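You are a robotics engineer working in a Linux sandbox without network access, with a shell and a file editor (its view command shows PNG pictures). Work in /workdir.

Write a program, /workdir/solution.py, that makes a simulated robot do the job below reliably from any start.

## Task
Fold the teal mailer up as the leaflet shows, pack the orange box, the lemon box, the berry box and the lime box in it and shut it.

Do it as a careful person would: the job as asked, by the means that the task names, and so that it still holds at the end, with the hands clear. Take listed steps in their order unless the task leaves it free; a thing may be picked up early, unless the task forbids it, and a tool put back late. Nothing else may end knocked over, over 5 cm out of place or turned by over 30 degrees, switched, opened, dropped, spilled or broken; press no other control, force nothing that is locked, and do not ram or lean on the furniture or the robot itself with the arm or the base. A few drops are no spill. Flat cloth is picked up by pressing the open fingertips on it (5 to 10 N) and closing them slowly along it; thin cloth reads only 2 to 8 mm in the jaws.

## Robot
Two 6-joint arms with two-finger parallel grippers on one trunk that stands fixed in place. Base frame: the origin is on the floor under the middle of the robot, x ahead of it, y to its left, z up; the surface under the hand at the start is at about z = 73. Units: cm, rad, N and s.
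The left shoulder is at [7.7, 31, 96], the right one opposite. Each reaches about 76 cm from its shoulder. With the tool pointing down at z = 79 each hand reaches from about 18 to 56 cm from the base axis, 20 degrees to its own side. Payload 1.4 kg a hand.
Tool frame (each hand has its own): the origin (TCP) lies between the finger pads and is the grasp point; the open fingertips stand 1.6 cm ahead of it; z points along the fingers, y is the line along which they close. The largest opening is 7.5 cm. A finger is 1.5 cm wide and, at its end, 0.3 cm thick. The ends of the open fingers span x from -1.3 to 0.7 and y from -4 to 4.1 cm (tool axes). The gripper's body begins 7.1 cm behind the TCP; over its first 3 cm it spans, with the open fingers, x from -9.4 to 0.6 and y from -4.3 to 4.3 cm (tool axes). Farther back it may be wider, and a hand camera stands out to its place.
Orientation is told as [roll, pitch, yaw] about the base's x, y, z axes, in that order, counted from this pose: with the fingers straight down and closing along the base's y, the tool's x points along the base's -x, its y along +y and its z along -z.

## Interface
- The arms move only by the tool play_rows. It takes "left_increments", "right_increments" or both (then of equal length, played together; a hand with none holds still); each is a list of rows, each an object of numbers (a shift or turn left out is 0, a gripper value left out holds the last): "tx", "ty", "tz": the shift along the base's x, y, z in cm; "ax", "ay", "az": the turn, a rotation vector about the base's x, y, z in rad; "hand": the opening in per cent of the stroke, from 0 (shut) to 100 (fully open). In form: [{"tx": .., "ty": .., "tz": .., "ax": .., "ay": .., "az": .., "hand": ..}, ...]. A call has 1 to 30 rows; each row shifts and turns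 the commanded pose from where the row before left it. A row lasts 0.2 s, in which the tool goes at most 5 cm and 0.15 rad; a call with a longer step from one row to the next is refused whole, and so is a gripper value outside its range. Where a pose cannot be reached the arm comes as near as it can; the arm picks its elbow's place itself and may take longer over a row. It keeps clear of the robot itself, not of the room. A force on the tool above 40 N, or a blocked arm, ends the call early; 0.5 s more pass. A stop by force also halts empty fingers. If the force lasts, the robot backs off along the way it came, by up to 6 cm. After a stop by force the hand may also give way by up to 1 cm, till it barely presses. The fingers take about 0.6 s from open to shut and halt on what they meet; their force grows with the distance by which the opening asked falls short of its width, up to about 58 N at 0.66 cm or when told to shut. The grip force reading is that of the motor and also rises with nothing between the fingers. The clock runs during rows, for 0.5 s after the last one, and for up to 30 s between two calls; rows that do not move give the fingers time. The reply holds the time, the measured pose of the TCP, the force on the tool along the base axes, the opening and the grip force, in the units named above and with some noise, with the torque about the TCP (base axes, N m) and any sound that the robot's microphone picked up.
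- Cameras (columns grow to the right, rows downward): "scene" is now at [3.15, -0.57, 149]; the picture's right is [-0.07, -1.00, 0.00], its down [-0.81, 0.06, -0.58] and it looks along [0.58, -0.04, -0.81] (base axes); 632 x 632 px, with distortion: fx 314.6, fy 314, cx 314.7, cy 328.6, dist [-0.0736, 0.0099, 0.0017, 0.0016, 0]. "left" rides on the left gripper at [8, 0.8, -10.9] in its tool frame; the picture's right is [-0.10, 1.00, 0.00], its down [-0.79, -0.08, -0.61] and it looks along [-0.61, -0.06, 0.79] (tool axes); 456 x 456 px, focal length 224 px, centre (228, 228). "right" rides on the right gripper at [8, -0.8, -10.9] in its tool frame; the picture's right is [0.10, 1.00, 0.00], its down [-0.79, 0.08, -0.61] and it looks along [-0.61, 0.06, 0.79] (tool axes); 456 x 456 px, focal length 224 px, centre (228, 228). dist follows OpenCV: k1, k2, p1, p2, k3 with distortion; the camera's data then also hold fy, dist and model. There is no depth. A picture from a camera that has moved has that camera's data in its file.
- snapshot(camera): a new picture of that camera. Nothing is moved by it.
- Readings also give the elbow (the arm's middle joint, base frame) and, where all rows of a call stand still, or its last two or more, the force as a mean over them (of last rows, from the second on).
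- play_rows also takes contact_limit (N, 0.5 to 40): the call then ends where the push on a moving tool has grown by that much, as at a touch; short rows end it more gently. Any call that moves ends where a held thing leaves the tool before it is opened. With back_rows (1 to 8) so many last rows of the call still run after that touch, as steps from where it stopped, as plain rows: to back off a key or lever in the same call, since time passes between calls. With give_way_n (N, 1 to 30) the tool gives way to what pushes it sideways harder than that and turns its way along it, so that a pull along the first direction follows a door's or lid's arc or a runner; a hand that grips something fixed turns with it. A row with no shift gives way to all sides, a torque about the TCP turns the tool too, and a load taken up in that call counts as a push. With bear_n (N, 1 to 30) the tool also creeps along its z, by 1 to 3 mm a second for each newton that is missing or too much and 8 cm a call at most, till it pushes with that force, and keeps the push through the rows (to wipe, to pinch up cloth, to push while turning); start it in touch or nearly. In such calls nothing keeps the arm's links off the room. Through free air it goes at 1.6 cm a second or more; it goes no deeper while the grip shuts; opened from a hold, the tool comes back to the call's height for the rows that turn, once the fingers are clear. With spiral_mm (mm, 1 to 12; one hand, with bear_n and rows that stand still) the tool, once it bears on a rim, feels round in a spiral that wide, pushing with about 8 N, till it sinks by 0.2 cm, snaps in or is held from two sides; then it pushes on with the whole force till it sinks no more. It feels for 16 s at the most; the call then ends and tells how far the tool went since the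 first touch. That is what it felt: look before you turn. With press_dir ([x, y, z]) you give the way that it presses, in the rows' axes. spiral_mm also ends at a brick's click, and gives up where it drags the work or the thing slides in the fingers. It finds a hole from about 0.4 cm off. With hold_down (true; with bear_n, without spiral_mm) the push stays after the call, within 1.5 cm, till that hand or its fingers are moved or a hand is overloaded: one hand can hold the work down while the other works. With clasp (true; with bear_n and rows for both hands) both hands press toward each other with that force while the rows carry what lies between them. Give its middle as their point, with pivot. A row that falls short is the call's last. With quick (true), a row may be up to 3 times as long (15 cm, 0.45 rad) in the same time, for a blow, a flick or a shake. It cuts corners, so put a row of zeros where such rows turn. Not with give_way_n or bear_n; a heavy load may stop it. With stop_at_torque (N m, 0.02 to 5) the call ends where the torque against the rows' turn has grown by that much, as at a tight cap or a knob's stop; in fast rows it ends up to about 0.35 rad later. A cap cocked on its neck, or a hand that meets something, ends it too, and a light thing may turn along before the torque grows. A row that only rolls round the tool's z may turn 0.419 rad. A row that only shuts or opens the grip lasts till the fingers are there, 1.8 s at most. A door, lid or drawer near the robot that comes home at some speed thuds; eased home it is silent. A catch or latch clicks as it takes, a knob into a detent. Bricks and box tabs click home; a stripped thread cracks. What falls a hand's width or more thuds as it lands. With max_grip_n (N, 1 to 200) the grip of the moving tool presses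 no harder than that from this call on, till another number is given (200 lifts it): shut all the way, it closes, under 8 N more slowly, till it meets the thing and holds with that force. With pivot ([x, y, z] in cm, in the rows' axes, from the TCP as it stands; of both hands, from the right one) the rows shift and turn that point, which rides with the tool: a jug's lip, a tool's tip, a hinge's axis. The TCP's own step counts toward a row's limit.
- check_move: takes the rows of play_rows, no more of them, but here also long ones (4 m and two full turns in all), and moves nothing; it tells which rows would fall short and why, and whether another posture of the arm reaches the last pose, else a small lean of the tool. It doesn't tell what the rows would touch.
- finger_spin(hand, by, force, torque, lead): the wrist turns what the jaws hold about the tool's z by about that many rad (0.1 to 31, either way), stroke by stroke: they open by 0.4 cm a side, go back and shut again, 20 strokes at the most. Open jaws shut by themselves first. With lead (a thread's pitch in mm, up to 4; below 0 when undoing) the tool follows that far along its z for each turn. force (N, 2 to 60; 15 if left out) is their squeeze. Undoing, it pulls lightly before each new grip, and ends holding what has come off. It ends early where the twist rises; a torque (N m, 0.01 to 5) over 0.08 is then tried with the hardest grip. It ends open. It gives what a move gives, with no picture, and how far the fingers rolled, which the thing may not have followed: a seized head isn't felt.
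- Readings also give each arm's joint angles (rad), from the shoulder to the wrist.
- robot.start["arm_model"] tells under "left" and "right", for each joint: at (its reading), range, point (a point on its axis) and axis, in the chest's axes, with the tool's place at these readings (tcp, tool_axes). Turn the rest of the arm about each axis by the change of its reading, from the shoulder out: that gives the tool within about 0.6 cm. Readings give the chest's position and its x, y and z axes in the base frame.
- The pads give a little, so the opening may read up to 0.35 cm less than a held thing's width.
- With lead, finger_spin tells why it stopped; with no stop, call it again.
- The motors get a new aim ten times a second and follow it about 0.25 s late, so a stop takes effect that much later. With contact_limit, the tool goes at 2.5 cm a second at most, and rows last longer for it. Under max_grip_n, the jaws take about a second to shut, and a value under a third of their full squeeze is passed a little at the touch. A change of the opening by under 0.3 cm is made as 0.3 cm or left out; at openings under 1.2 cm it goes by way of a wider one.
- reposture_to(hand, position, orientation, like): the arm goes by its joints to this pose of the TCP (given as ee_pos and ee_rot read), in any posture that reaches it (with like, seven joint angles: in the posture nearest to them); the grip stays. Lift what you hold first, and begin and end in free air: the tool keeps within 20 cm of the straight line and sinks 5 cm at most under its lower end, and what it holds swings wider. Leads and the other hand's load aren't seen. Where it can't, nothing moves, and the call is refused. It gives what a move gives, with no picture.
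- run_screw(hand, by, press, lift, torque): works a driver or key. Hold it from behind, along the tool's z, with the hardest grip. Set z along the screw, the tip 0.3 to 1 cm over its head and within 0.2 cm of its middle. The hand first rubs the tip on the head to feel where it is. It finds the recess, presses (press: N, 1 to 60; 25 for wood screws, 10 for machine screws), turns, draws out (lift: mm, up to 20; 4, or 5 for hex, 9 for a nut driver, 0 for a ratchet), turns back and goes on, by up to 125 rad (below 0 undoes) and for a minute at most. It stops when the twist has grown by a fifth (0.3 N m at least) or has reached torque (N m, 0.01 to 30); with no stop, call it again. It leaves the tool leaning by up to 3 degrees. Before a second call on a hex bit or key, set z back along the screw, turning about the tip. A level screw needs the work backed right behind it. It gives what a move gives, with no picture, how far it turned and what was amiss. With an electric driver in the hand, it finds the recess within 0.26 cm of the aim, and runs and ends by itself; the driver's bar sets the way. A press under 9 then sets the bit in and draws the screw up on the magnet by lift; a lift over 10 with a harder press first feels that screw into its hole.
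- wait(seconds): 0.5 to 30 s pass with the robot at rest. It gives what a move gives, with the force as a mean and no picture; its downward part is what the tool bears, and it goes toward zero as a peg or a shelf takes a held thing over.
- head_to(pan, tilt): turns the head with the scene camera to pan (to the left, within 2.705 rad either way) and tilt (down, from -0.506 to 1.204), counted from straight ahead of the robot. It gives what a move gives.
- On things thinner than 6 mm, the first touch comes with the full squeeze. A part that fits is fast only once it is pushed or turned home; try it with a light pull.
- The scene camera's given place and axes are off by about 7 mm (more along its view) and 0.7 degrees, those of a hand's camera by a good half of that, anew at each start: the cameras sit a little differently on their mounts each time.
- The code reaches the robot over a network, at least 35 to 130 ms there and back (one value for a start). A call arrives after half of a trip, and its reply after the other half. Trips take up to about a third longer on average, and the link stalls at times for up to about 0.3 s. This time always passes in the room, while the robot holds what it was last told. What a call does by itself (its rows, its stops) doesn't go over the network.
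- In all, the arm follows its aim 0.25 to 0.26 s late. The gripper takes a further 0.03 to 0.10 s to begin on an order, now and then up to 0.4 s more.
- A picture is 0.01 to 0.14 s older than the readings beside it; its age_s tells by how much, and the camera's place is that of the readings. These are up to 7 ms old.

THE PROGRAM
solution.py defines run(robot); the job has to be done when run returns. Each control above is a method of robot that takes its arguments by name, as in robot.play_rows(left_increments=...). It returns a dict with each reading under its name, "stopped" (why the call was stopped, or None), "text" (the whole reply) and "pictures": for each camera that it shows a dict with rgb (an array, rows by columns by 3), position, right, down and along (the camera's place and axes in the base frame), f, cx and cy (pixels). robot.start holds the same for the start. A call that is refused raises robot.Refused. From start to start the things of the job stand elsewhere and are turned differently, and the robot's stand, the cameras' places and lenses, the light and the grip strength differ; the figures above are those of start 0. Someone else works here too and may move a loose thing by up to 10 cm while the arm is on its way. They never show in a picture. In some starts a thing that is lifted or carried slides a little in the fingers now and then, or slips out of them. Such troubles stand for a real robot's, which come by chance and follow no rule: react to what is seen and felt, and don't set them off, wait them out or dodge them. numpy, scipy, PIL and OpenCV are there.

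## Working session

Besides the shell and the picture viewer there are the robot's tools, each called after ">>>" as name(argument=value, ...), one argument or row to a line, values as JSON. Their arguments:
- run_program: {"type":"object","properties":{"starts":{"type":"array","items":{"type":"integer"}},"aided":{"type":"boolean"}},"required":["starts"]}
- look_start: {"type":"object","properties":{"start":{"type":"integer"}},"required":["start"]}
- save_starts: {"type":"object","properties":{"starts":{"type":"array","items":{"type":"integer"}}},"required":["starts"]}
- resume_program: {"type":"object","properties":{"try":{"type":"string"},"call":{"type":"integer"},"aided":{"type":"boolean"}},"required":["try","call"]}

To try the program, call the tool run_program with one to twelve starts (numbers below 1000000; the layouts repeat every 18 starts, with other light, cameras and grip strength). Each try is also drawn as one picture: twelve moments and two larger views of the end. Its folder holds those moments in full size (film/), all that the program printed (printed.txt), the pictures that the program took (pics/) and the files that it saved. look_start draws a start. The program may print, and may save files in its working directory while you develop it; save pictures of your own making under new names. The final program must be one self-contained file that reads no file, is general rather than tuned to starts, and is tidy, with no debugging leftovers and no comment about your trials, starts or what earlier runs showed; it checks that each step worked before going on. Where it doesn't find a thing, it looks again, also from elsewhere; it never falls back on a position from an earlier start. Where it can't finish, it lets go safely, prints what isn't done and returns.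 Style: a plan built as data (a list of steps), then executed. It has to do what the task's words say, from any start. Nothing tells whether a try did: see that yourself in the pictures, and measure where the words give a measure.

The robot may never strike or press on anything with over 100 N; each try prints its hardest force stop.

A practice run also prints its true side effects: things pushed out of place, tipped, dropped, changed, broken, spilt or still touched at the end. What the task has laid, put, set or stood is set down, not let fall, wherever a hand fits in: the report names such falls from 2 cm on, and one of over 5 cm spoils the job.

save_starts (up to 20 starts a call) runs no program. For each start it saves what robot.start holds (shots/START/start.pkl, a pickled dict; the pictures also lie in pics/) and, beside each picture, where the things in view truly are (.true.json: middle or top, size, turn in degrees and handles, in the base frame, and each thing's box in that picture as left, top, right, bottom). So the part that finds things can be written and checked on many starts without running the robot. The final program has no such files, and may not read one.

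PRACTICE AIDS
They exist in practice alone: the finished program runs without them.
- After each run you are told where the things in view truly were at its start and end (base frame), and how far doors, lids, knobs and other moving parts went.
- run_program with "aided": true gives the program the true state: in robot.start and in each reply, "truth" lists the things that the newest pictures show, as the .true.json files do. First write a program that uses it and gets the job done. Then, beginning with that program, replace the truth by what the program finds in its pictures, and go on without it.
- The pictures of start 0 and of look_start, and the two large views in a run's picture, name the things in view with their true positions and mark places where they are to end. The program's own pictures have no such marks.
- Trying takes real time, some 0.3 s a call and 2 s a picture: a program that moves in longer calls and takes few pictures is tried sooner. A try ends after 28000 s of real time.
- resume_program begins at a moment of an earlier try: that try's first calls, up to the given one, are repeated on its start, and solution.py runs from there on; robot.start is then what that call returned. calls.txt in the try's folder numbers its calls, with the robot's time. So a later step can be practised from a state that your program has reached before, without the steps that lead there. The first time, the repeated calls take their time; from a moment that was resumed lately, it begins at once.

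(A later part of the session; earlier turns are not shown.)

```bash
cd /workdir && cat src/a_geom.py src/c_robot.py
```

```text
import copy
import itertools
import re
from collections import Counter, namedtuple
from contextlib import contextmanager, suppress

import cv2
import numpy as np
from scipy.ndimage import map_coordinates
from scipy.optimize import least_squares
from scipy.signal import find_peaks
from scipy.spatial import cKDTree
from scipy.spatial.transform import Rotation

SIDES = {"left": -1, "right": 1}        # sign of each hand's side along the mailer's length
TABLE_Z = 73.0
UP = np.array([0.0, 0.0, 1.0])


class Trouble(Exception):
    """A step could not be done."""


# ---------------------------------------------------------------- geometry

def turn(vector):
    return cv2.Rodrigues(np.asarray(vector, float))[0]


def turn_vector(matrix):
    return Rotation.from_matrix(matrix).as_rotvec()


def about(axis, degrees):
    return turn(np.asarray(axis, float) * np.radians(degrees))


def unit(vector):
    vector = np.asarray(vector, float)
    return vector / np.linalg.norm(vector, axis=-1, keepdims=True)


def wrap(degrees, period=360.0):
    return (degrees + period / 2) % period - period / 2


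FINGERS_DOWN = np.diag([-1.0, 1.0, -1.0])


def read_rotation(angles):
    return Rotation.from_euler("xyz", angles).as_matrix() @ FINGERS_DOWN


# ---------------------------------------------------------------- the mailer
# Flat coordinates (cm): u along the floor's length, v toward the lid, w out of the inner face.

CARD = 0.16
WALL = 5.0              # height of the walls
HALF_V = 4.89           # creases of the front and back wall
EAR_U = 8.05            # creases of the ears
SIDE_U = 8.28           # creases of the outer side walls
LID_U = 7.46            # creases of the lid's wings
LID = 9.58              # depth of the lid


def _panels():
    """name: (parent, point on the crease, crease axis, outline), parents first."""
    def both(half):
        return half + [(-u, v) for u, v in reversed(half)]

    notch = [(1.1 * np.cos(a), -9.9 + 1.05 * np.sin(a)) for a in np.radians([70, 35, 0])]
    panels = {
        "floor": (None, (0, 0), (1, 0), both([(SIDE_U, -HALF_V), (SIDE_U, HALF_V)])),
        "front": ("floor", (0, -HALF_V), (-1, 0), both(notch + [(EAR_U, -9.9), (EAR_U, -HALF_V)])),
        "back": ("floor", (0, HALF_V), (1, 0), both([(EAR_U, HALF_V), (EAR_U, 9.89)])),
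        "lid": ("back", (0, 9.89), (1, 0), both([(LID_U, 9.89), (LID_U, 19.47)])),
        "tuck": ("lid", (0, 19.47), (1, 0),
                 both([(7.0, 19.47), (7.0, 22.0), (6.75, 22.95), (6.0, 23.7), (5.0, 23.95)])),
    }
    ear = [(EAR_U, 5.08), (12.15, 5.08), (12.5, 5.45), (12.5, 8.05), (10.2, 9.6), (EAR_U, 9.72)]
    right = {
        "front ear": ("front", EAR_U, [(u, -v) for u, v in reversed(ear)]),
        "back ear": ("back", EAR_U, ear),
        "outer": ("floor", SIDE_U, [(SIDE_U, -4.9), (13.29, -4.9), (13.29, 4.9), (SIDE_U, 4.9)]),
        "rim": ("{} outer", 13.29, [(13.29, -4.65), (13.76, -4.65), (13.76, 4.65), (13.29, 4.65)]),
        "inner": ("{} rim", 13.76, [(13.76, -4.62), (18.58, -4.32), (18.58, 4.32), (13.76, 4.62)]),
        "wing": ("lid", LID_U, [(LID_U, 10.0), (8.7, 10.5), (9.7, 11.3), (10.7, 12.5),
                                (11.58, 14.1), (11.58, 17.6), (LID_U, 19.0)]),
    }
    for side, s in SIDES.items():
        for name, (parent, crease, outline) in right.items():
            outline = [(s * u, v) for u, v in outline][::s]
            panels[f"{side} {name}"] = (parent.format(side), (s * crease, 0), (0, -s), outline)
    return {name: (parent, np.r_[point, 0.0], np.r_[axis, 0.0], np.c_[outline, np.zeros(len(outline))])
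            for name, (parent, point, axis, outline) in panels.items()}


PANELS = _panels()
PLACE = ("x", "y", "yaw")


class Mailer:
    """Where the mailer lies (x, y, yaw) and how far each crease is folded, all angles in degrees."""

    def __init__(self, values):
        self.values = {name: 0.0 for name in PANELS if name != "floor"} | values

    def __getitem__(self, key):
        return self.values[key]

    def but(self, changes):
        return Mailer(self.values | changes)

    def moved(self, keys, steps):
        return self.but({key: self[key] + step for key, step in zip(keys, steps)})

    @property
    def axes(self):
        return about(UP, self["yaw"])

    @property
    def origin(self):
        return np.array([self["x"], self["y"], TABLE_Z])

    def place(self, point):
        """From the mailer's axes (u, v, height over the table) to the base frame."""
        return np.asarray(point, float) @ self.axes.T + self.origin

    def local(self, point):
        return (np.asarray(point, float) - self.origin) @ self.axes

    def frames(self):
        """For each panel, the rotation and shift that take its flat coordinates to the base frame."""
        frames = {"floor": (self.axes, self.origin + UP * CARD / 2)}
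        for name, (parent, point, axis, _) in PANELS.items():
            if parent:
                rot, shift = frames[parent]
                fold = about(axis, self[name])
                frames[name] = (rot @ fold, shift + rot @ (point - fold @ point))
        return frames

    def outlines(self):
        return {name: PANELS[name][3] @ rot.T + shift for name, (rot, shift) in self.frames().items()}


# ---------------------------------------------------------------- arm kinematics

JOINTS = [0, 1, 3, 4, 5, 6]


class Chain:
    """The six joints of one arm."""

    def __init__(self, start, side):
        model = start["arm_model"][side]
        chest = np.array(start["chest position"], float)
        self.zero = np.array(model["at"])[JOINTS]
        self.limits = np.array(model["range"])[JOINTS]
        self.points = np.array(model["point"])[JOINTS] + chest
        self.axes = unit(np.array(model["axis"])[JOINTS])
        self.tcp = np.array(model["tcp"]) + chest
        self.tool = Rotation.from_matrix(np.array(model["tool_axes"]).T).as_matrix()

    def adjusted(self, offsets, shift, tilt):
        """This chain with offsets in its joints, and with its shoulder shifted and tilted."""
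        chain, rot, shoulder = copy.copy(self), turn(np.r_[tilt, 0.0]), self.points[0]
        chain.zero, chain.axes, chain.tool = self.zero - offsets, self.axes @ rot.T, rot @ self.tool
        chain.points, chain.tcp = ((p - shoulder) @ rot.T + shoulder + shift for p in (self.points, self.tcp))
        return chain

    def links(self, q):
        """The TCP, the tool's axes, and a point and the direction of each joint's axis."""
        rot, shift, points, axes = np.eye(3), np.zeros(3), [], []
        for point, axis, angle in zip(self.points, self.axes, q - self.zero):
            points.append(rot @ point + shift)
            axes.append(rot @ axis)
            step = turn(axis * angle)
            shift = shift + rot @ (point - step @ point)
            rot = rot @ step
        return rot @ self.tcp + shift, rot @ self.tool, np.array(points), np.array(axes)

    def pose(self, q):
        return self.links(q)[:2]

    def solve(self, position, rotation, q, lever=20.0):
        """Joint angles near q for a pose, and by how much (cm) they miss it."""
        for _ in range(60):
            tcp, tool, points, axes = self.links(q)
            miss = np.r_[position - tcp, lever * cv2.Rodrigues(rotation @ tool.T)[0].ravel()]
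            if np.linalg.norm(miss) < 0.005:
                break
            jac = np.vstack([np.cross(axes, tcp - points).T, lever * axes.T])
            step = np.linalg.solve(jac.T @ jac + 0.5 * np.eye(6), jac.T @ miss)
            q = q + step * min(1.0, 0.4 / np.abs(step).max())
        return q, np.linalg.norm(miss)


# ---------------------------------------------------------------- the arms

TIP = np.array([0.0, 0.0, 1.6])                 # end of the shut fingers, tool frame
STROKE = 7.5
STIFFNESS = np.array([80.0, 70.0, 80.0, 10.0, 10.0, 10.0])              # N m / rad
FRICTION = np.array([0.004, 0.014, 0.0125, 0.009, 0.007, 0.0065])       # rad that a joint trails by
BACKLASH = np.array([0.0025, 0.001, 0.001, 0.001, 0.0017, 0.0015])      # rad that a link trails its motor by
SAG = np.array([0.0, -0.005, 0.003, 0.003, 0.0, 0.0])
BODY = np.array([14.8, 85.0])                                           # the robot's body ends at this x and z
BALLS = np.array([(x, side * y, z, radius) for side in (-1, 1) for x, y, z, radius in (
    (9.1, 1, -13.8, 2.8), (-8.5, 5.2, -7.5, 3), (-1.7, 2.7, -6, 5.6), (-4.4, 0, -16, 6))])       # a hand, from its fingertip
LEAST_ELBOW = 0.35                                                      # rad; a straighter arm is too soft
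LANDING = 1.0                                                           # height from which fingers sink slowly
MIDDLE = np.array([0.6, 0.6, 1.6, 0.9, 1.57, 0.0])                      # a posture to start searches from


class Pose:
    """Where the fingertip is to be, the tool's axes, and the force (N) and torque (N cm) it is to exert there.

    pace is the way (cm) per row on the straight line to this pose; with None the joints swing straight there.
    """

    def __init__(self, tip, axes, force=(0, 0, 0), opening=None, pace=2.0):
        self.tip, self.axes, self.opening, self.pace = np.array(tip, float), axes, opening, pace
        self.force = np.r_[force, np.zeros(6 - len(force))]

    def shifted(self, shift, force=(0, 0, 0), opening=None, pace=2.0):
        return Pose(self.tip + shift, self.axes, force, opening, pace)

    @property
    def room(self):
        """How much nearer to the robot's body the hand may come."""
        beyond = np.maximum((self.tip + BALLS[:, :3] @ self.axes.T)[:, ::2] - BODY, 0)
        return (np.linalg.norm(beyond, axis=1) - BALLS[:, 3]).min() - 1.8

    def backed(self, way):
        """This pose drawn back along the fingers, as far as the robot's body allows."""
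        shift = -way * self.axes[:, 2]
        shift[0] = max(shift[0], min(-self.room, 0))
        return self.shifted(shift, opening=self.opening)

    def swung(self):
        return self.shifted(0, opening=self.opening, pace=None)

    def toward(self, other, share):
        axes = turn(share * turn_vector(other.axes @ self.axes.T)) @ self.axes
        return Pose(self.tip + share * (other.tip - self.tip), axes,
                    self.force + share * (other.force - self.force), other.opening)

    def rows_to(self, other, pace):
        """How many rows the way to another pose takes."""
        angle = np.linalg.norm(turn_vector(other.axes @ self.axes.T))
        return max(np.linalg.norm(other.tip - self.tip) / pace, angle / min(0.13, 0.04 + 0.045 * pace),
                   np.linalg.norm(other.force[:3] - self.force[:3]) / 8)


class Arm:
    """One arm: its calibration, its readings and what it was last told."""

    def __init__(self, start, side):
        self.side, self.chain = side, Chain(start, side)
        self.true, self.mount, self.limits = self.chain, np.zeros(6), self.chain.limits.copy()
        self.limits[2, 0] = LEAST_ELBOW
        self.read(start)
        self.rest_here()
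        self.aim, self.aim_known = self.told, True

    def read(self, reply):
        self.joints = np.array(reply[f"{self.side}_joint angles"], float)[JOINTS]
        self.opening = reply[f"{self.side}_opening"]
        self.told = (np.array(reply[f"{self.side}_ee_pos"], float), read_rotation(reply[f"{self.side}_ee_rot"]))

    def rest_here(self):
        """Give up the arm's goal for its present place."""
        self.wanted, self.lead, self.trim = self.joints.copy(), np.zeros(6), np.zeros(6)
        self.force = np.zeros(6)

    def pose_at(self, joints):
        tcp, axes = self.true.pose(joints)
        return Pose(tcp + axes @ TIP, axes)

    @property
    def pose(self):
        return self.pose_at(self.joints)

    @property
    def goal(self):
        return self.pose_at(self.wanted).shifted(0, self.force)

    def solve(self, pose, near=None, margin=0.03):
        """The joint readings for a pose, or None where it is out of reach."""
        q, miss = self.true.solve(pose.tip - pose.axes @ TIP, pose.axes, MIDDLE if near is None else near)
        low, high = self.limits.T
        return q if miss < 0.05 and (q > low + margin).all() and (q < high - margin).all() else None

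    def reaches(self, poses, margin=0.1):
        return all(pose.room > 0 and self.solve(pose, margin=margin) is not None for pose in poses)

    def easy_axes(self, points):
        """The most upright axes, the camera toward the shoulder, in which the fingertip gets to all the points."""
        away = np.mean(points, 0) - self.chain.points[0]
        yaw = np.degrees(np.arctan2(-away[1], -away[0]))
        for pitch in (0, 10, 20, 30, 38, 45, 52):
            axes = tool_axes(yaw, pitch)
            if self.reaches((Pose(point, axes) for point in points), 0.2):
                break
        return axes

    def tip_jacobian(self, joints):
        tcp, tool, points, axes = self.true.links(joints)
        return np.c_[np.cross(axes, tcp + tool @ TIP - points), axes].T

    @property
    def bend(self):
        """By how much the joints give way to the force that the arm is to exert."""
        return self.tip_jacobian(self.wanted).T @ self.force / 100 / STIFFNESS

    def shares(self, first, last):
        """How far each row goes along a straight way; rows are short where the fingers come down on the table."""
        count = 1 + int(first.rows_to(last, last.pace))
        high, low = (pose.tip[2] - TABLE_Z - abs(pose.axes[2, 1]) * self.opening / 2 for pose in (first, last))
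        if low > LANDING or high - low < 0.45 * count:
            return np.arange(1, count + 1) / count
        split = max(high - LANDING, 0) / (high - low)
        return np.r_[np.linspace(0, split, 1 + int(np.ceil(split * count)))[1:],
                     np.linspace(split, 1, 2 + int((1 - split) * (high - low) / 0.4))[1:]]

    def track(self, poses):
        """(joints, force, opening) for each row of the way through the poses."""
        rows, last, joints = [], self.goal, self.wanted
        for pose in poses:
            if pose.pace is None:
                first, joints = joints, self.reach(pose)
                way = [self.pose_at(first + k / 8 * (joints - first)) for k in range(9)]
                count = 1 + int(8 * max(a.rows_to(b, 4.0) for a, b in zip(way, way[1:])))
                rows += [(first + k / count * (joints - first), pose.force, pose.opening) for k in range(1, count + 1)]
            else:
                for share in self.shares(last, pose):
                    between = last.toward(pose, share)
                    joints = self.reach(between, joints)
                    rows.append((joints, between.force, between.opening))
            last = pose
        return rows

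    def reach(self, pose, near=None):
        """The joint readings for a pose; at the end of a joint's range the hand leans a little instead."""
        def misses(joints):
            reached = self.pose_at(joints)
            return np.r_[reached.tip - pose.tip, 2 * turn_vector(reached.axes @ pose.axes.T)]

        joints = self.solve(pose, near)
        if joints is None:
            low, high = self.limits.T + [[0.03], [-0.03]]
            guess, _ = self.true.solve(pose.tip - pose.axes @ TIP, pose.axes, MIDDLE if near is None else near)
            joints = least_squares(misses, np.clip(guess, low, high), bounds=(low, high), max_nfev=12).x
            if np.linalg.norm(misses(joints)) > 0.45:
                raise Trouble(f"the {self.side} hand cannot reach {pose.tip.round(1)}")
        return joints

    def advance(self, joints, force):
        """Move the aim so that the joints come to these angles against friction and a force; gives the step."""
        self.lead = np.clip(self.lead + 3 * (joints - self.wanted), -FRICTION, FRICTION)
        self.wanted, self.force = joints, force
        low, high = self.chain.limits.T
        aim = self.chain.pose(np.clip(joints + self.lead + self.trim + self.bend - SAG, low + 0.01, high - 0.01))
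        return self.aim_at(aim)

    def guess_aim(self):
        """Where the robot aims after a stop: at the arm's place, less what a push has sprung back by since."""
        sprung = 0.55 * np.clip(self.bend, -FRICTION, FRICTION)
        self.aim, self.aim_known = self.chain.pose(self.joints + sprung), False

    def aim_at(self, aim):
        step = np.r_[aim[0] - self.aim[0], turn_vector(aim[1] @ self.aim[1].T)]
        self.aim = aim
        return step


def increments(step, parts, opening=None):
    """The rows that make a step (shift and turn) in equal parts."""
    row = dict(zip(("tx", "ty", "tz", "ax", "ay", "az"), map(float, step / parts)))
    return [row if opening is None else row | {"hand": float(np.clip(100 * opening / STROKE, 0, 100))}] * parts


def row_at(rows, share):
    """The row of (joints, force, opening) at a share of the way through a track."""
    place = max(share * len(rows) - 1, 0)
    (joints, force, _), after = rows[int(place)], rows[min(int(np.ceil(place)), len(rows) - 1)]
    return joints + place % 1 * (after[0] - joints), force + place % 1 * (after[1] - force), after[2]


class Rig:
    """The robot: moves the calibrated arms and takes pictures."""

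    def __init__(self, robot):
        self.robot = robot
        self.arms = {side: Arm(robot.start, side) for side in SIDES}
        self.errors = np.zeros(40)          # of the scene camera and of both arms, as calibrated
        self.reply, self.clicks = robot.start, 0

    def take(self, reply):
        self.reply = reply
        self.clicks += "click" in str(reply.get("heard"))
        for arm in self.arms.values():
            arm.read(reply)

    def play(self, tracks, holding=False, **options):
        """Play rows of (joints, force, opening), for one arm or for both at once."""
        count = max(len(rows) for rows in tracks.values())
        waiting = [{side: row_at(rows, (k + 1) / count) for side, rows in tracks.items()} for k in range(count)]
        while waiting:
            played, done = {side: [] for side in tracks}, []
            for number, rows in enumerate(waiting):
                if len(done) > 24:
                    break
                steps = {side: self.arms[side].advance(*row[:2]) for side, row in rows.items()}
                parts = 1 + int(max(max(np.linalg.norm(s[:3]) / 4.9, np.linalg.norm(s[3:]) / 0.148)
                                    for s in steps.values()))
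                done += [number + 1] * parts
                for side, step in steps.items():
                    played[side] += increments(step, parts, rows[side][2])
            self.take(self.robot.play_rows(**{f"{side}_increments": rows for side, rows in played.items()}, **options))
            stop = self.reply["stopped"]
            if stop:
                self.recover(tracks)
                if holding or "left the tool" not in stop:
                    for side in tracks:
                        self.arms[side].rest_here()
                    raise Trouble(f"a move was cut short: {stop}")
                waiting = waiting[done[int(re.search(r"row (\d+)", stop).group(1)) - 1] - 1:]
            elif "out of reach" in self.reply["text"]:
                raise Trouble("a pose was out of reach")
            else:
                waiting = waiting[done[-1]:]

    def recover(self, moving):
        """A stop leaves both arms aiming at where they are: have one that stood still take up its push again."""
        for arm in self.arms.values():
            arm.guess_aim()
        for side, arm in self.arms.items():
            if side not in moving and arm.force.any():
                self.play({side: [(arm.wanted, arm.force * share, None) for share in (0.5, 1)]})

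    def move(self, side, *poses, **options):
        self.move_both({side: poses}, **options)

    def wait(self, seconds):
        self.take(self.robot.wait(seconds=seconds))

    def move_both(self, paths, **options):
        for side, poses in paths.items():
            if poses[0].pace is None:
                self.arms[side].trim = np.zeros(6)
        self.play({side: self.arms[side].track(poses) for side, poses in paths.items()}, **options)

    def move_together(self, stages):
        """Move hands through lists of poses, stage by stage, so that they begin and end each stage at once."""
        for paths in zip(*stages.values()):
            self.move_both(dict(zip(stages, paths)))

    def settle(self, *sides, within=0.12, tries=3):
        """Take out what the free hands still miss their goals by."""
        for _ in range(tries):
            arms = [self.arms[side] for side in sides]
            arms = [arm for arm in arms if np.linalg.norm(arm.pose.tip - arm.goal.tip) > within]
            if not arms:
                return
            for arm in arms:
                miss = arm.wanted - arm.joints
                moving = np.abs(miss) > 0.0015
                arm.trim = np.clip(np.where(moving, arm.trim + miss * 0.8, arm.trim), -2 * FRICTION, 2 * FRICTION)
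                arm.lead = np.where(moving & (miss * arm.lead < 0), 0.6 * FRICTION * np.sign(miss), arm.lead)
            self.play({arm.side: [(arm.wanted, arm.force, None)] for arm in arms})

    def follow(self, side, poses):
        """Lead a hand through poses under a load, making up for each miss by force; gives the force added last."""
        extra = np.zeros(3)
        for pose in poses:
            pose.force[:3] += extra
            self.move(side, pose)
            extra = np.clip(extra + 1.3 * (pose.tip - self.arms[side].pose.tip), -3, 3)
        return extra

    def lower(self, side):
        """Let a hand down till it touches something."""
        way = self.arms[side].pose.tip[2] - TABLE_Z - 1.2
        self.take(self.robot.play_rows(**{f"{side}_increments": [{"tz": -way / 12}] * 12}, contact_limit=6))
        self.recover(SIDES)

    def free(self, side):
        """Ease off, open the jaws a little and draw a hand back from wherever it is."""
        arm = self.arms[side]
        rows = increments(arm.aim_at(arm.told), 8, arm.opening + 2) + increments(arm.pose.backed(8).tip - arm.pose.tip + 2 * UP, 5)
        self.take(self.robot.play_rows(**{f"{side}_increments": rows}))
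        arm.rest_here()
        arm.guess_aim()
        if self.reply["stopped"]:
            self.recover([side])

    def aim_anew(self, side):
        """Have the robot take a free hand's place for its aim."""
        arm = self.arms[side]
        arm.rest_here()
        arm.aim, arm.aim_known = arm.told, True
        self.take(self.robot.reposture_to(hand=side, position=list(self.reply[f"{side}_ee_pos"]), like=list(
            self.reply[f"{side}_joint angles"]), orientation=list(self.reply[f"{side}_ee_rot"])))

    def look(self, camera):
        reply = self.robot.snapshot(camera=camera)
        self.clicks += "click" in str(reply.get("heard"))
        view = View(camera, reply["pictures"][camera])
        if camera in self.arms:
            view.ride_on(self.arms[camera])
        self.place_camera(view)
        return view

    def place_camera(self, view):
        """Put a view's camera where the calibration has it."""
        position, axes = view.told
        if view.camera in self.arms:
            arm = self.arms[view.camera]
            tcp, tool = arm.true.pose(view.joints)
            view.position, view.axes = tcp + tool @ (position + arm.mount[:3]), tool @ turn(arm.mount[3:]) @ axes
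        else:
            view.position, view.axes = position + self.errors[:3], turn(self.errors[3:6]) @ axes


def tool_axes(yaw, pitch=0.0, lean=0.0, toward=0.0):
    """Fingers down with the camera on the side `yaw`, that side dipped by `pitch`, then leaned to point `toward`."""
    side = about(UP, toward) @ [1.0, 0.0, 0.0]
    return about(np.cross(side, UP), lean) @ about(UP, yaw) @ about([0, 1, 0], pitch) @ np.diag([1.0, -1.0, -1.0])


class Stance:
    """A way to hold a hand at the mailer. Places and angles are written for the right hand, mirrored for the left."""

    def __init__(self, mailer, side, yaw=0.0, pitch=0.0, lean=0.0, toward=90.0):
        sign, axes = SIDES[side], tool_axes(yaw, pitch, lean, toward)
        self.origin, self.frame = mailer.origin, mailer.axes * [sign, 1, 1]
        self.axes = self.frame @ axes * [1, sign, 1]
        self.corner = 0.55 * np.clip(pitch / 10, -1, 1) * self.axes[:, 0]      # the fingertip's lower corner
        self.across = -self.frame @ axes[:, 1]

    def at(self, point, force=(0, 0, 0), opening=None, pace=2.0, finger=0.0):
        """The pose with the fingertip, or a finger that far along the jaws' line, at a point (u, v, height)."""
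        lever, force = self.corner + finger * self.across, self.frame @ np.asarray(force, float)
        return Pose(self.origin + self.frame @ np.asarray(point, float) - lever, self.axes,
                    np.r_[force, np.cross(lever, force)], opening, pace)
```

```bash
cd /workdir && cat src/f_pack.py src/d_watch.py src/d_cal.py
```

```text
# ---------------------------------------------------------------- packing

PITCH = 37          # of a hand that sets a box into the mailer
CARRY = 2.8         # height at which a box travels over the table
HOVER = 6           # height from which a hand comes down on a box
BACK = 0.7          # a box is set this much toward the back wall, to leave room for the tuck flap
WING_ROOM = 5.6     # a packed box farther than this from the middle is in a wing's way

# For each box in turn: its place along the mailer, the place where it comes down, its tilt, and its drop,
# which keeps the finger clear of its neighbour.
BERTHS = [(-5.05, -4.6, -13, 0), (-1.8, 0.2, 0, 1.1), (1.4, 3.1, 0, 1.1), (4.85, 5.45, 13, 0.9)]


class Grip(namedtuple("Grip", "side pitch twist")):
    """A way to take a box; jaws that are twisted against it turn it as they shut."""

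    def on(self, box):
        return box_grip(Box(box.bottom, box.axes @ about(UP, self.twist)), self.pitch)


def area(mailer, us, vs):
    return mailer.place([(us[0], vs[0], 0), (us[1], vs[0], 0), (us[1], vs[1], 0), (us[0], vs[1], 0)])


class Packer(Folder):
    """Moves the boxes: out of the way while the mailer is folded, then into it."""

    def __init__(self, robot):
        super().__init__(robot)
        self.row, self.packed, self.carrying, self.failed = [], (), None, Counter()

    def busy_cells(self):
        """The part of the table that the mailer and the hands working on it still need."""
        first, flat, upright = self.table.places.values()
        mailer, polygons = self.mailer, [area(upright, (-25.5, 25.5), (-5, 6)), area(upright, (-19, 19), (-11, 11))]
        if mailer["right outer"] > 45:
            return self.table.cover([area(mailer, (-15, 15), (-20, 10))], 0)
        way = [mailer]
        if mailer["back"] < 45:
            polygons += [area(flat, (-21, 21), (-11, 25)), area(flat, (0, 25.5), (8, 26))]
            for place in (first, flat):
                while offset(way[-1], place) > 0.1:
                    steps = np.array([next_stop(way[-1], place)[key] - way[-1][key] for key in PLACE])
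                    way += [way[-1].moved(PLACE, steps * share) for share in (0.25, 0.5, 0.75, 1)]
        return self.table.cover(polygons, 0) | self.table.cover([o for stop in way for o in stop.outlines().values()], 2)

    def allows(self, grip, box):
        pose = grip.on(box)
        return self.table.has_room(pose) and self.rig.arms[grip.side].reaches([pose, pose.shifted(HOVER * UP)])

    def grips(self, box, pitches=(PITCH,), twists=(0,)):
        """The grips by which a box can be taken, best first; one that has failed twice comes last."""
        sides = sorted(SIDES, key=lambda side: SIDES[side] * box.bottom[1])
        grips = (Grip(side, pitch, twist + half) for side, twist, pitch, half in itertools.product(sides, twists, pitches, (0, 180)))
        return (grip for grip in sorted(grips, key=lambda grip: self.failed[grip] // 2) if self.allows(grip, box))

    def in_the_way(self):
        busy = self.busy_cells()
        return [name for name, box in self.boxes.items() if name not in self.packed and (
            (self.table.cover([footprint(box, (-0.6, -0.6))], 0) & busy).any()
            or len(self.latched) == 2 and not any(self.grips(box)))]

    def parking_for(self, name):
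        """A grip on a box and the pose that sets it on a free spot from which it can be packed later, or None."""
        box, middle = self.boxes[name], self.table.places["upright"]["y"]
        others = [footprint(other, (1, 2.5)) for key, other in self.boxes.items() if key != name and key not in self.packed]
        free = self.table.top & ~self.busy_cells() & ~self.table.cover(others, 0)
        spots = [Box(np.array([x, middle + sign * u, TABLE_Z]), about(UP, 180))
                 for x in np.arange(34, 60, 2.0) for u in np.arange(22, 46, 1.0) for sign in (-1, 1)]
        spots = [spot for spot in spots if free[self.table.cover([footprint(spot, (0.7, 0.7))], 0)].all() and any(self.grips(spot))]
        spots.sort(key=lambda spot: abs(spot.bottom[0] - 38) + abs(spot.bottom[1]))
        grips = {}
        for grip in self.grips(box, (PITCH, 24, 12, 44, 0, -22), (0, 15, -15, 30, -30)):
            grips.setdefault((grip.side, grip.pitch), grip)
        for grip, spot, half in itertools.product(grips.values(), spots, (0, 180)):
            if SIDES[grip.side] * (spot.bottom[1] - middle) < 0 and self.allows(grip._replace(twist=half), spot):
                return grip, grip._replace(twist=half).on(spot)
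        return None

    def find_boxes(self):
        """Find the boxes on the table; for those that do not show, look with the hands' cameras too."""
        self.rest(*SIDES)
        self.boxes = find_boxes(self.rig.look("scene"))
        for (x, y), side in itertools.product(((34, 26), (44, 12), (30, 38)), SIDES):
            if all(name in self.boxes or name in self.packed for name in BOXES):
                return
            self.rig.move(side, Pose([x, -y * SIDES[side], 98], tool_axes(180, 15), pace=None))
            self.boxes = find_boxes(self.rig.look("scene")) | find_boxes(self.rig.look(side)) | self.boxes
            self.rest(side)

    def look_close(self, name, side, pose):
        """Find a box with a hand's camera, from above a pose at the box."""
        self.rig.move(side, self.lookout(side), pose.shifted(HOVER * UP, opening=STROKE, pace=None))
        view = self.rig.look(side)
        box, score = fit_lying(view, colour_maps(view), name, self.boxes[name], 1.6)
        if score < BOX_SHOWS:
            raise Trouble(f"the {name} box is not where it was")
        return box

    def draw_near(self, name):
        """Draw a box that no hand can grip toward the robot with a fingertip."""
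        top = self.boxes[name].bottom + BOX[2] * UP
        side = "left" if top[1] > 0 else "right"
        shift = self.table.places["upright"].place([26 * SIDES[side], 1, BOX[2]]) - top
        way = np.outer(np.linspace(0, np.clip(np.linalg.norm(shift), 3, 9), 4), unit(shift))
        axes = self.rig.arms[side].easy_axes(top + way)
        top = self.look_close(name, side, Pose(top, axes)).bottom + BOX[2] * UP
        self.stroke({side: (top + way, axes)}, 5)

    def take(self, name, grip):
        """Look at a box from close by, grip it and lift it."""
        rig, side = self.rig, grip.side
        self.failed[grip] += 1
        pose = grip.on(self.look_close(name, side, grip.on(self.boxes[name])))
        rig.move(side, pose.shifted(2.5 * UP, opening=5.6 + abs(wrap(grip.twist, 180)) / 17))
        rig.settle(side)
        rig.move(side, pose.shifted(0, pace=1.0))
        rig.settle(side)
        rig.move(side, *[pose.shifted(0, opening=0)] * 8, max_grip_n=15)
        self.carrying = side
        self.check_hold()
        rig.move(side, pose.shifted(CARRY * UP), holding=True)
        self.failed.clear()

    def check_hold(self):
        if abs(self.rig.arms[self.carrying].opening - BOX[1] + 0.1) > 0.4:
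            self.carrying = None
            raise Trouble("the box is not in the jaws")

    def release(self, side, pose, opening, *way):
        self.rig.move(side, *[pose.shifted(0, opening=opening)] * 3, *way)
        self.carrying = None

    def park(self):
        """Move one of the boxes that are in the way."""
        names = self.in_the_way()
        for name in names:
            found = self.parking_for(name)
            if found:
                return self.move_box(name, *found)
        return self.draw_near(names[0])

    def move_box(self, name, grip, put):
        rig, side = self.rig, grip.side
        self.take(name, grip)
        rig.move(side, *level_way(rig.arms[side], put.shifted(CARRY * UP)), holding=True)
        rig.settle(side)
        rig.move(side, put.shifted(0, -UP, pace=0.6), holding=True)
        self.release(side, put, 5, put.shifted(HOVER * UP))

    def hold_on(self, name, side, box):
        """How a box that should be in this place sits in the jaws: its bottom and axes in the tool's frame."""
        view, hand = self.rig.look(OTHER[side]), self.rig.arms[side].pose
        seen, score = fit_box(view, colour_maps(view), name, lambda x: Box(
            box.bottom + box.axes @ [x[0], 0, x[1]], box.axes @ about([0, 1, 0], x[2])), [1.5, 1, 15])
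        box = seen if score > 0.18 else box
        return (box.bottom - hand.tip) @ hand.axes, hand.axes.T @ box.axes

    def pack(self, name):
        """Take a box, bring it down into the mailer beside the row of packed ones, and close the row up with it."""
        if name not in self.boxes:
            raise Trouble(f"the {name} box does not show")
        rig, mailer, grip = self.rig, self.mailer, next(self.grips(self.boxes[name]))
        side, (u, entry, tilt, drop) = grip.side, BERTHS[len(self.row)]
        arm, sign, edge = rig.arms[side], SIDES[side], np.sign(tilt) * BOX[1] / 2
        held = Grip(side, PITCH, 0).on(Box(np.zeros(3), np.eye(3)))
        offset, attitude = -held.tip @ held.axes, held.axes.T

        def over(u, v, height, pace=2.0):
            axes = mailer.axes @ about([0, 1, 0], -tilt) @ about(UP, -90)
            bottom, hand = mailer.place([u - edge, v + 0.2, CARD + height]) + edge * axes[:, 1], axes @ attitude.T
            return Pose(bottom - hand @ offset, hand, pace=pace)

        self.take(name, grip)
        self.look_out(OTHER[side])
        rig.move(side, *level_way(arm, over(19 * sign, -1.5, CARRY)), over(14 * sign, -1.5, 6.4), over(entry, -1, 6.4, 3), holding=True)
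        self.check_hold()
        mailer = refit_place(rig.look(side), mailer)
        offset, attitude = self.hold_on(name, side, Box(arm.pose.tip + arm.pose.axes @ offset, arm.pose.axes @ attitude))
        rig.move(side, over(entry, 0, 5.5), over(entry, 0, 2.4), holding=True)
        rig.settle(side)
        rig.move(side, over(entry, 0, 1.1, 0.5), over(u, BACK, 1.1, 0.4), holding=True)
        rig.settle(side)
        rig.move(side, over(u, BACK, drop, 0.4), holding=True)
        self.release(side, over(u, BACK, drop), 3.7, over(u - tilt / 28, BACK, drop + 2.5, 1), over(u - tilt / 28, -2, drop + 7))

    def look_inside(self):
        """See how the boxes lie in the mailer; they have been packed in their order."""
        self.row = boxes_in(self.scene, self.mailer)[:len(BOXES)]
        self.packed = BOXES[:len(self.row)]

    def stray(self):
        """The packed box that leaves too little room for a wing or the next box, and where it belongs; or None."""
        if self.row and self.row[0] < -WING_ROOM:
            return self.row[0], BERTHS[0][0] + 0.2
        if self.row and self.row[-1] > (WING_ROOM if len(self.row) == len(BOXES) else BERTHS[len(self.row)][1] - BOX[1] - 0.4):
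            return self.row[-1], BERTHS[len(self.row) - 1][0]
        return None

    def close_row(self):
        """Draw a packed box to its place with a fingertip on its top."""
        first, last = self.stray()
        side = "left" if first + last < 0 else "right"
        first, last = np.array([first, last + 0.3 * np.sign(last - first)]) * SIDES[side] + 0.7 * (abs(first) < 3.5)
        stance, top = Stance(self.mailer, side, -90, PITCH, np.interp(min(first, last), (1, 5), (28, 4)), 180), CARD + BOX[2]
        with self.gripping(OTHER[side]):
            self.approach({side: [stance.at([first, 0.2, 5], opening=0).backed(6), stance.at([first, 0.2, top + 1])]})
            self.rig.move(side, stance.at([first, 0.2, top], -4 * UP, pace=0.4))
            self.rig.follow(side, [stance.at([u, 0.2, top], -4 * UP, pace=0.4) for u in np.linspace(first, last, 4)[1:]])
            self.withdraw(side)


def offset(mailer, place):
    """How far a mailer is from a place, counting three degrees as a centimetre."""
    return max(abs(mailer["x"] - place["x"]), abs(mailer["y"] - place["y"]), abs(wrap(mailer["yaw"] - place["yaw"])) / 3)


def level_way(arm, last):
    """Poses on to one at about the same height, turning the way round that the arm's joints allow."""
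    first, start, end = arm.goal, arm.wanted, arm.reach(last)
    poses = [arm.pose_at(start + share * (end - start)) for share in np.linspace(0, 1, 7)[1:]]
    for pose, share in zip(poses, np.linspace(0, 1, 7)[1:]):
        heading = [np.degrees(np.arctan2(p.axes[1, 1], p.axes[0, 1])) for p in (first, pose, last)]
        ends = [Pose(p.tip, about(UP, heading[1] - yaw) @ p.axes) for p, yaw in ((first, heading[0]), (last, heading[2]))]
        level = ends[0].toward(ends[1], share)
        pose.tip, pose.axes, pose.pace = level.tip, level.axes, 3.0
    return poses


# ---------------------------------------------------------------- keeping track of things

CENTRE = np.array([0.0, 6.0, 0.15])     # middle of the flat blank's upper face
SURVEY = [((0, 0, 17), (-90, 0, 0, 0)), ((10, 0, 12), (30, 20, 0, 0)), ((6, -2, 11), (-120, 0, 25, 180))]
FREE_GRIP = 30


def stands(mailer, side):
    """Whether a side wall stays up by itself, which it does only with its tabs in their slots."""
    return mailer[f"{side} outer"] > 76


class Watcher:
    """Knows where the mailer, the boxes and the table are, and where the hands wait."""

    def __init__(self, robot):
        self.rig = Rig(robot)
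        self.mailer = self.table = self.scene = self.holder = None
        self.boxes, self.sightings = {}, []
        self.touching, self.rubbed, self.clicked, self.latched = set(), set(), set(), set()

    def wait_at(self, poses):
        arms = self.rig.arms
        paths = {side: [pose] for side, pose in poses.items()
                 if arms[side].goal.rows_to(pose, 1) > 1 or arms[side].opening < STROKE - 0.5}
        if paths:
            self.rig.move_both(paths, max_grip_n=FREE_GRIP)
        for side in poses:
            if not arms[side].aim_known:
                self.rig.aim_anew(side)

    def rest(self, *sides):
        """Take hands out of the scene camera's view of the table."""
        self.wait_at({side: Pose([27, -41 * SIDES[side], 99], tool_axes(-135 * SIDES[side]), opening=STROKE, pace=None)
                      for side in sides})

    def lookout(self, side):
        """The pose from which a hand's camera sees the mailer end on."""
        return Stance(self.table.places["upright"], side, -15, 35).at([20, -3, 16], opening=STROKE, pace=None)

    def look_out(self, *sides):
        self.wait_at({side: self.lookout(side) for side in sides})

    def survey(self):
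        """Look at the flat blank from all round, and calibrate the arms and cameras on it."""
        rig = self.rig
        rig.take(rig.robot.head_to(pan=0, tilt=1.0))
        self.rest(*SIDES)
        self.scene = rig.look("scene")
        self.mailer, share = find_blank(self.scene)
        if share < 0.5:
            raise Trouble("the flat mailer does not show")
        x, y, _ = self.mailer.place(CENTRE)
        middle, views = Mailer({"x": np.clip(x - 6, 35, 41), "y": np.clip(y, -8, 8), "yaw": -90}), [self.scene]
        for side, arm in rig.arms.items():
            poses = [Stance(middle, side, *stance).at(point, opening=STROKE, pace=None) for point, stance in SURVEY]
            for pose in poses + ([self.lookout(side)] if self.table else []):
                if arm.solve(pose) is not None:
                    rig.move(side, pose)
                    views.append(rig.look(side))
            self.rest(side)
        self.confirm()
        self.mailer, _ = calibrate(rig, self.sightings + [[self.mailer, *views]])
        self.sightings.append([self.mailer, *views])
        self.boxes = find_boxes(self.scene)
        self.table = self.table or Table(self.scene, self.mailer, self.boxes)

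    def confirm(self):
        """Make sure that the mailer still lies where it was last seen."""
        teal = cv2.erode(np.uint8(self.scene.cyan > TEAL), np.ones((3, 3))) & self.scene.cover(self.mailer)
        if (teal & (self.rig.look("scene").yellow > WOOD)).sum() > 0.05 * teal.sum():
            raise Trouble("the mailer has moved")

    def see(self, expected):
        """Find the mailer anew, knowing which creases have been worked on and what they should have come to."""
        self.look_out(*SIDES)
        views = [self.rig.look(camera) for camera in ("scene", *SIDES)]
        fixed = [f"{side} {part}" for side in self.latched for part in ("outer", "rim", "inner", "front ear", "back ear")]
        fixed += ["front", "back"] * (len(self.latched) == 2)
        self.scene, self.mailer = views[0], fit_mailer(views, self.mailer, expected, dict.fromkeys(fixed, 90.0))
        standing = {side for side in SIDES if stands(self.mailer, side)}
        self.mailer = self.mailer.but({f"{side} {part}": 90.0 for side in standing for part in ("rim", "inner")})
        self.latched = standing & self.clicked


FINGERTIPS = np.array([[0.5, -4.03, 1.6], [0.5, 4.03, 1.6]])      # open, tool frame


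def fingertip_misses(views):
    """Where the open fingertips show in one hand's pictures, as a function of its camera's mount error."""
    view = copy.copy(views[0])
    bright = np.max([other.smooth.max(2) for other in views], 0)
    position, axes = view.position, view.axes = view.told
    found = []
    for tip in FINGERTIPS:
        column, row = view.project(tip).astype(int)
        patch = cv2.resize(bright[row - 20:row + 40, column - 30:column + 30], None, fx=4, fy=4)
        dark = np.percentile(patch, 3)
        mask = patch < dark + 0.4 * (np.percentile(patch[:120], 50) - dark)
        _, labels, stats, _ = cv2.connectedComponentsWithStats(mask.astype(np.uint8))
        rows, columns = np.nonzero(labels == 1 + stats[1:, cv2.CC_STAT_AREA].argmax())
        top = np.array([columns[rows < rows.min() + 8].mean(), rows.min()])
        found.append((top + 0.5) / 4 - 0.5 + [column - 30, row - 20])

    def misses(mount):
        view.position, view.axes = position + mount[:3], turn(mount[3:]) @ axes
        return (view.project(FINGERTIPS) - found).ravel()

    return misses


def calibrate(rig, sightings):
    """Fit the arms' and cameras' errors to pictures of the flat blank; gives the blank's last place.

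    Each sighting is a list of the blank's rough place and the views of it there.
    """
    arms, views = list(rig.arms.values()), [view for _, *views in sightings for view in views]
    tips = [fingertip_misses([view for view in views if view.camera == arm.side]) for arm in arms]
    per_arm = np.r_[[0.02] * 6, 0.8, 0.5, 0.4, 0.012, 0.012, [0.3] * 3, [0.006] * 3]
    spreads = np.r_[[0.6] * 3, [0.01] * 3, per_arm, per_arm, [3.0, 3.0, 5.0] * len(sightings)]

    def unpack(x):
        rig.errors = x[:40]
        for arm, errors in zip(arms, x[6:40].reshape(2, -1)):
            arm.true, arm.mount = arm.chain.adjusted(errors[:6], errors[6:9], errors[9:11]), errors[11:]
        for view in views:
            rig.place_camera(view)
        return [moved for (mailer, *seen), shift in zip(sightings, x[40:].reshape(-1, 3))
                for moved in [mailer.moved(PLACE, shift)] * len(seen)]

    def fingertips(_):
        return np.concatenate([4 * soften(misses(arm.mount), 1.5) for arm, misses in zip(arms, tips)])

    reaches = [8, 4, 2.5, 2] if rig.errors.any() else [24, 14, 8, 4, 2.5, 2]
    x, misses = fit_outline(views, unpack, np.r_[rig.errors, np.zeros(len(spreads) - 40)], spreads, reaches, fingertips)
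    return unpack(x)[-1], misses
```

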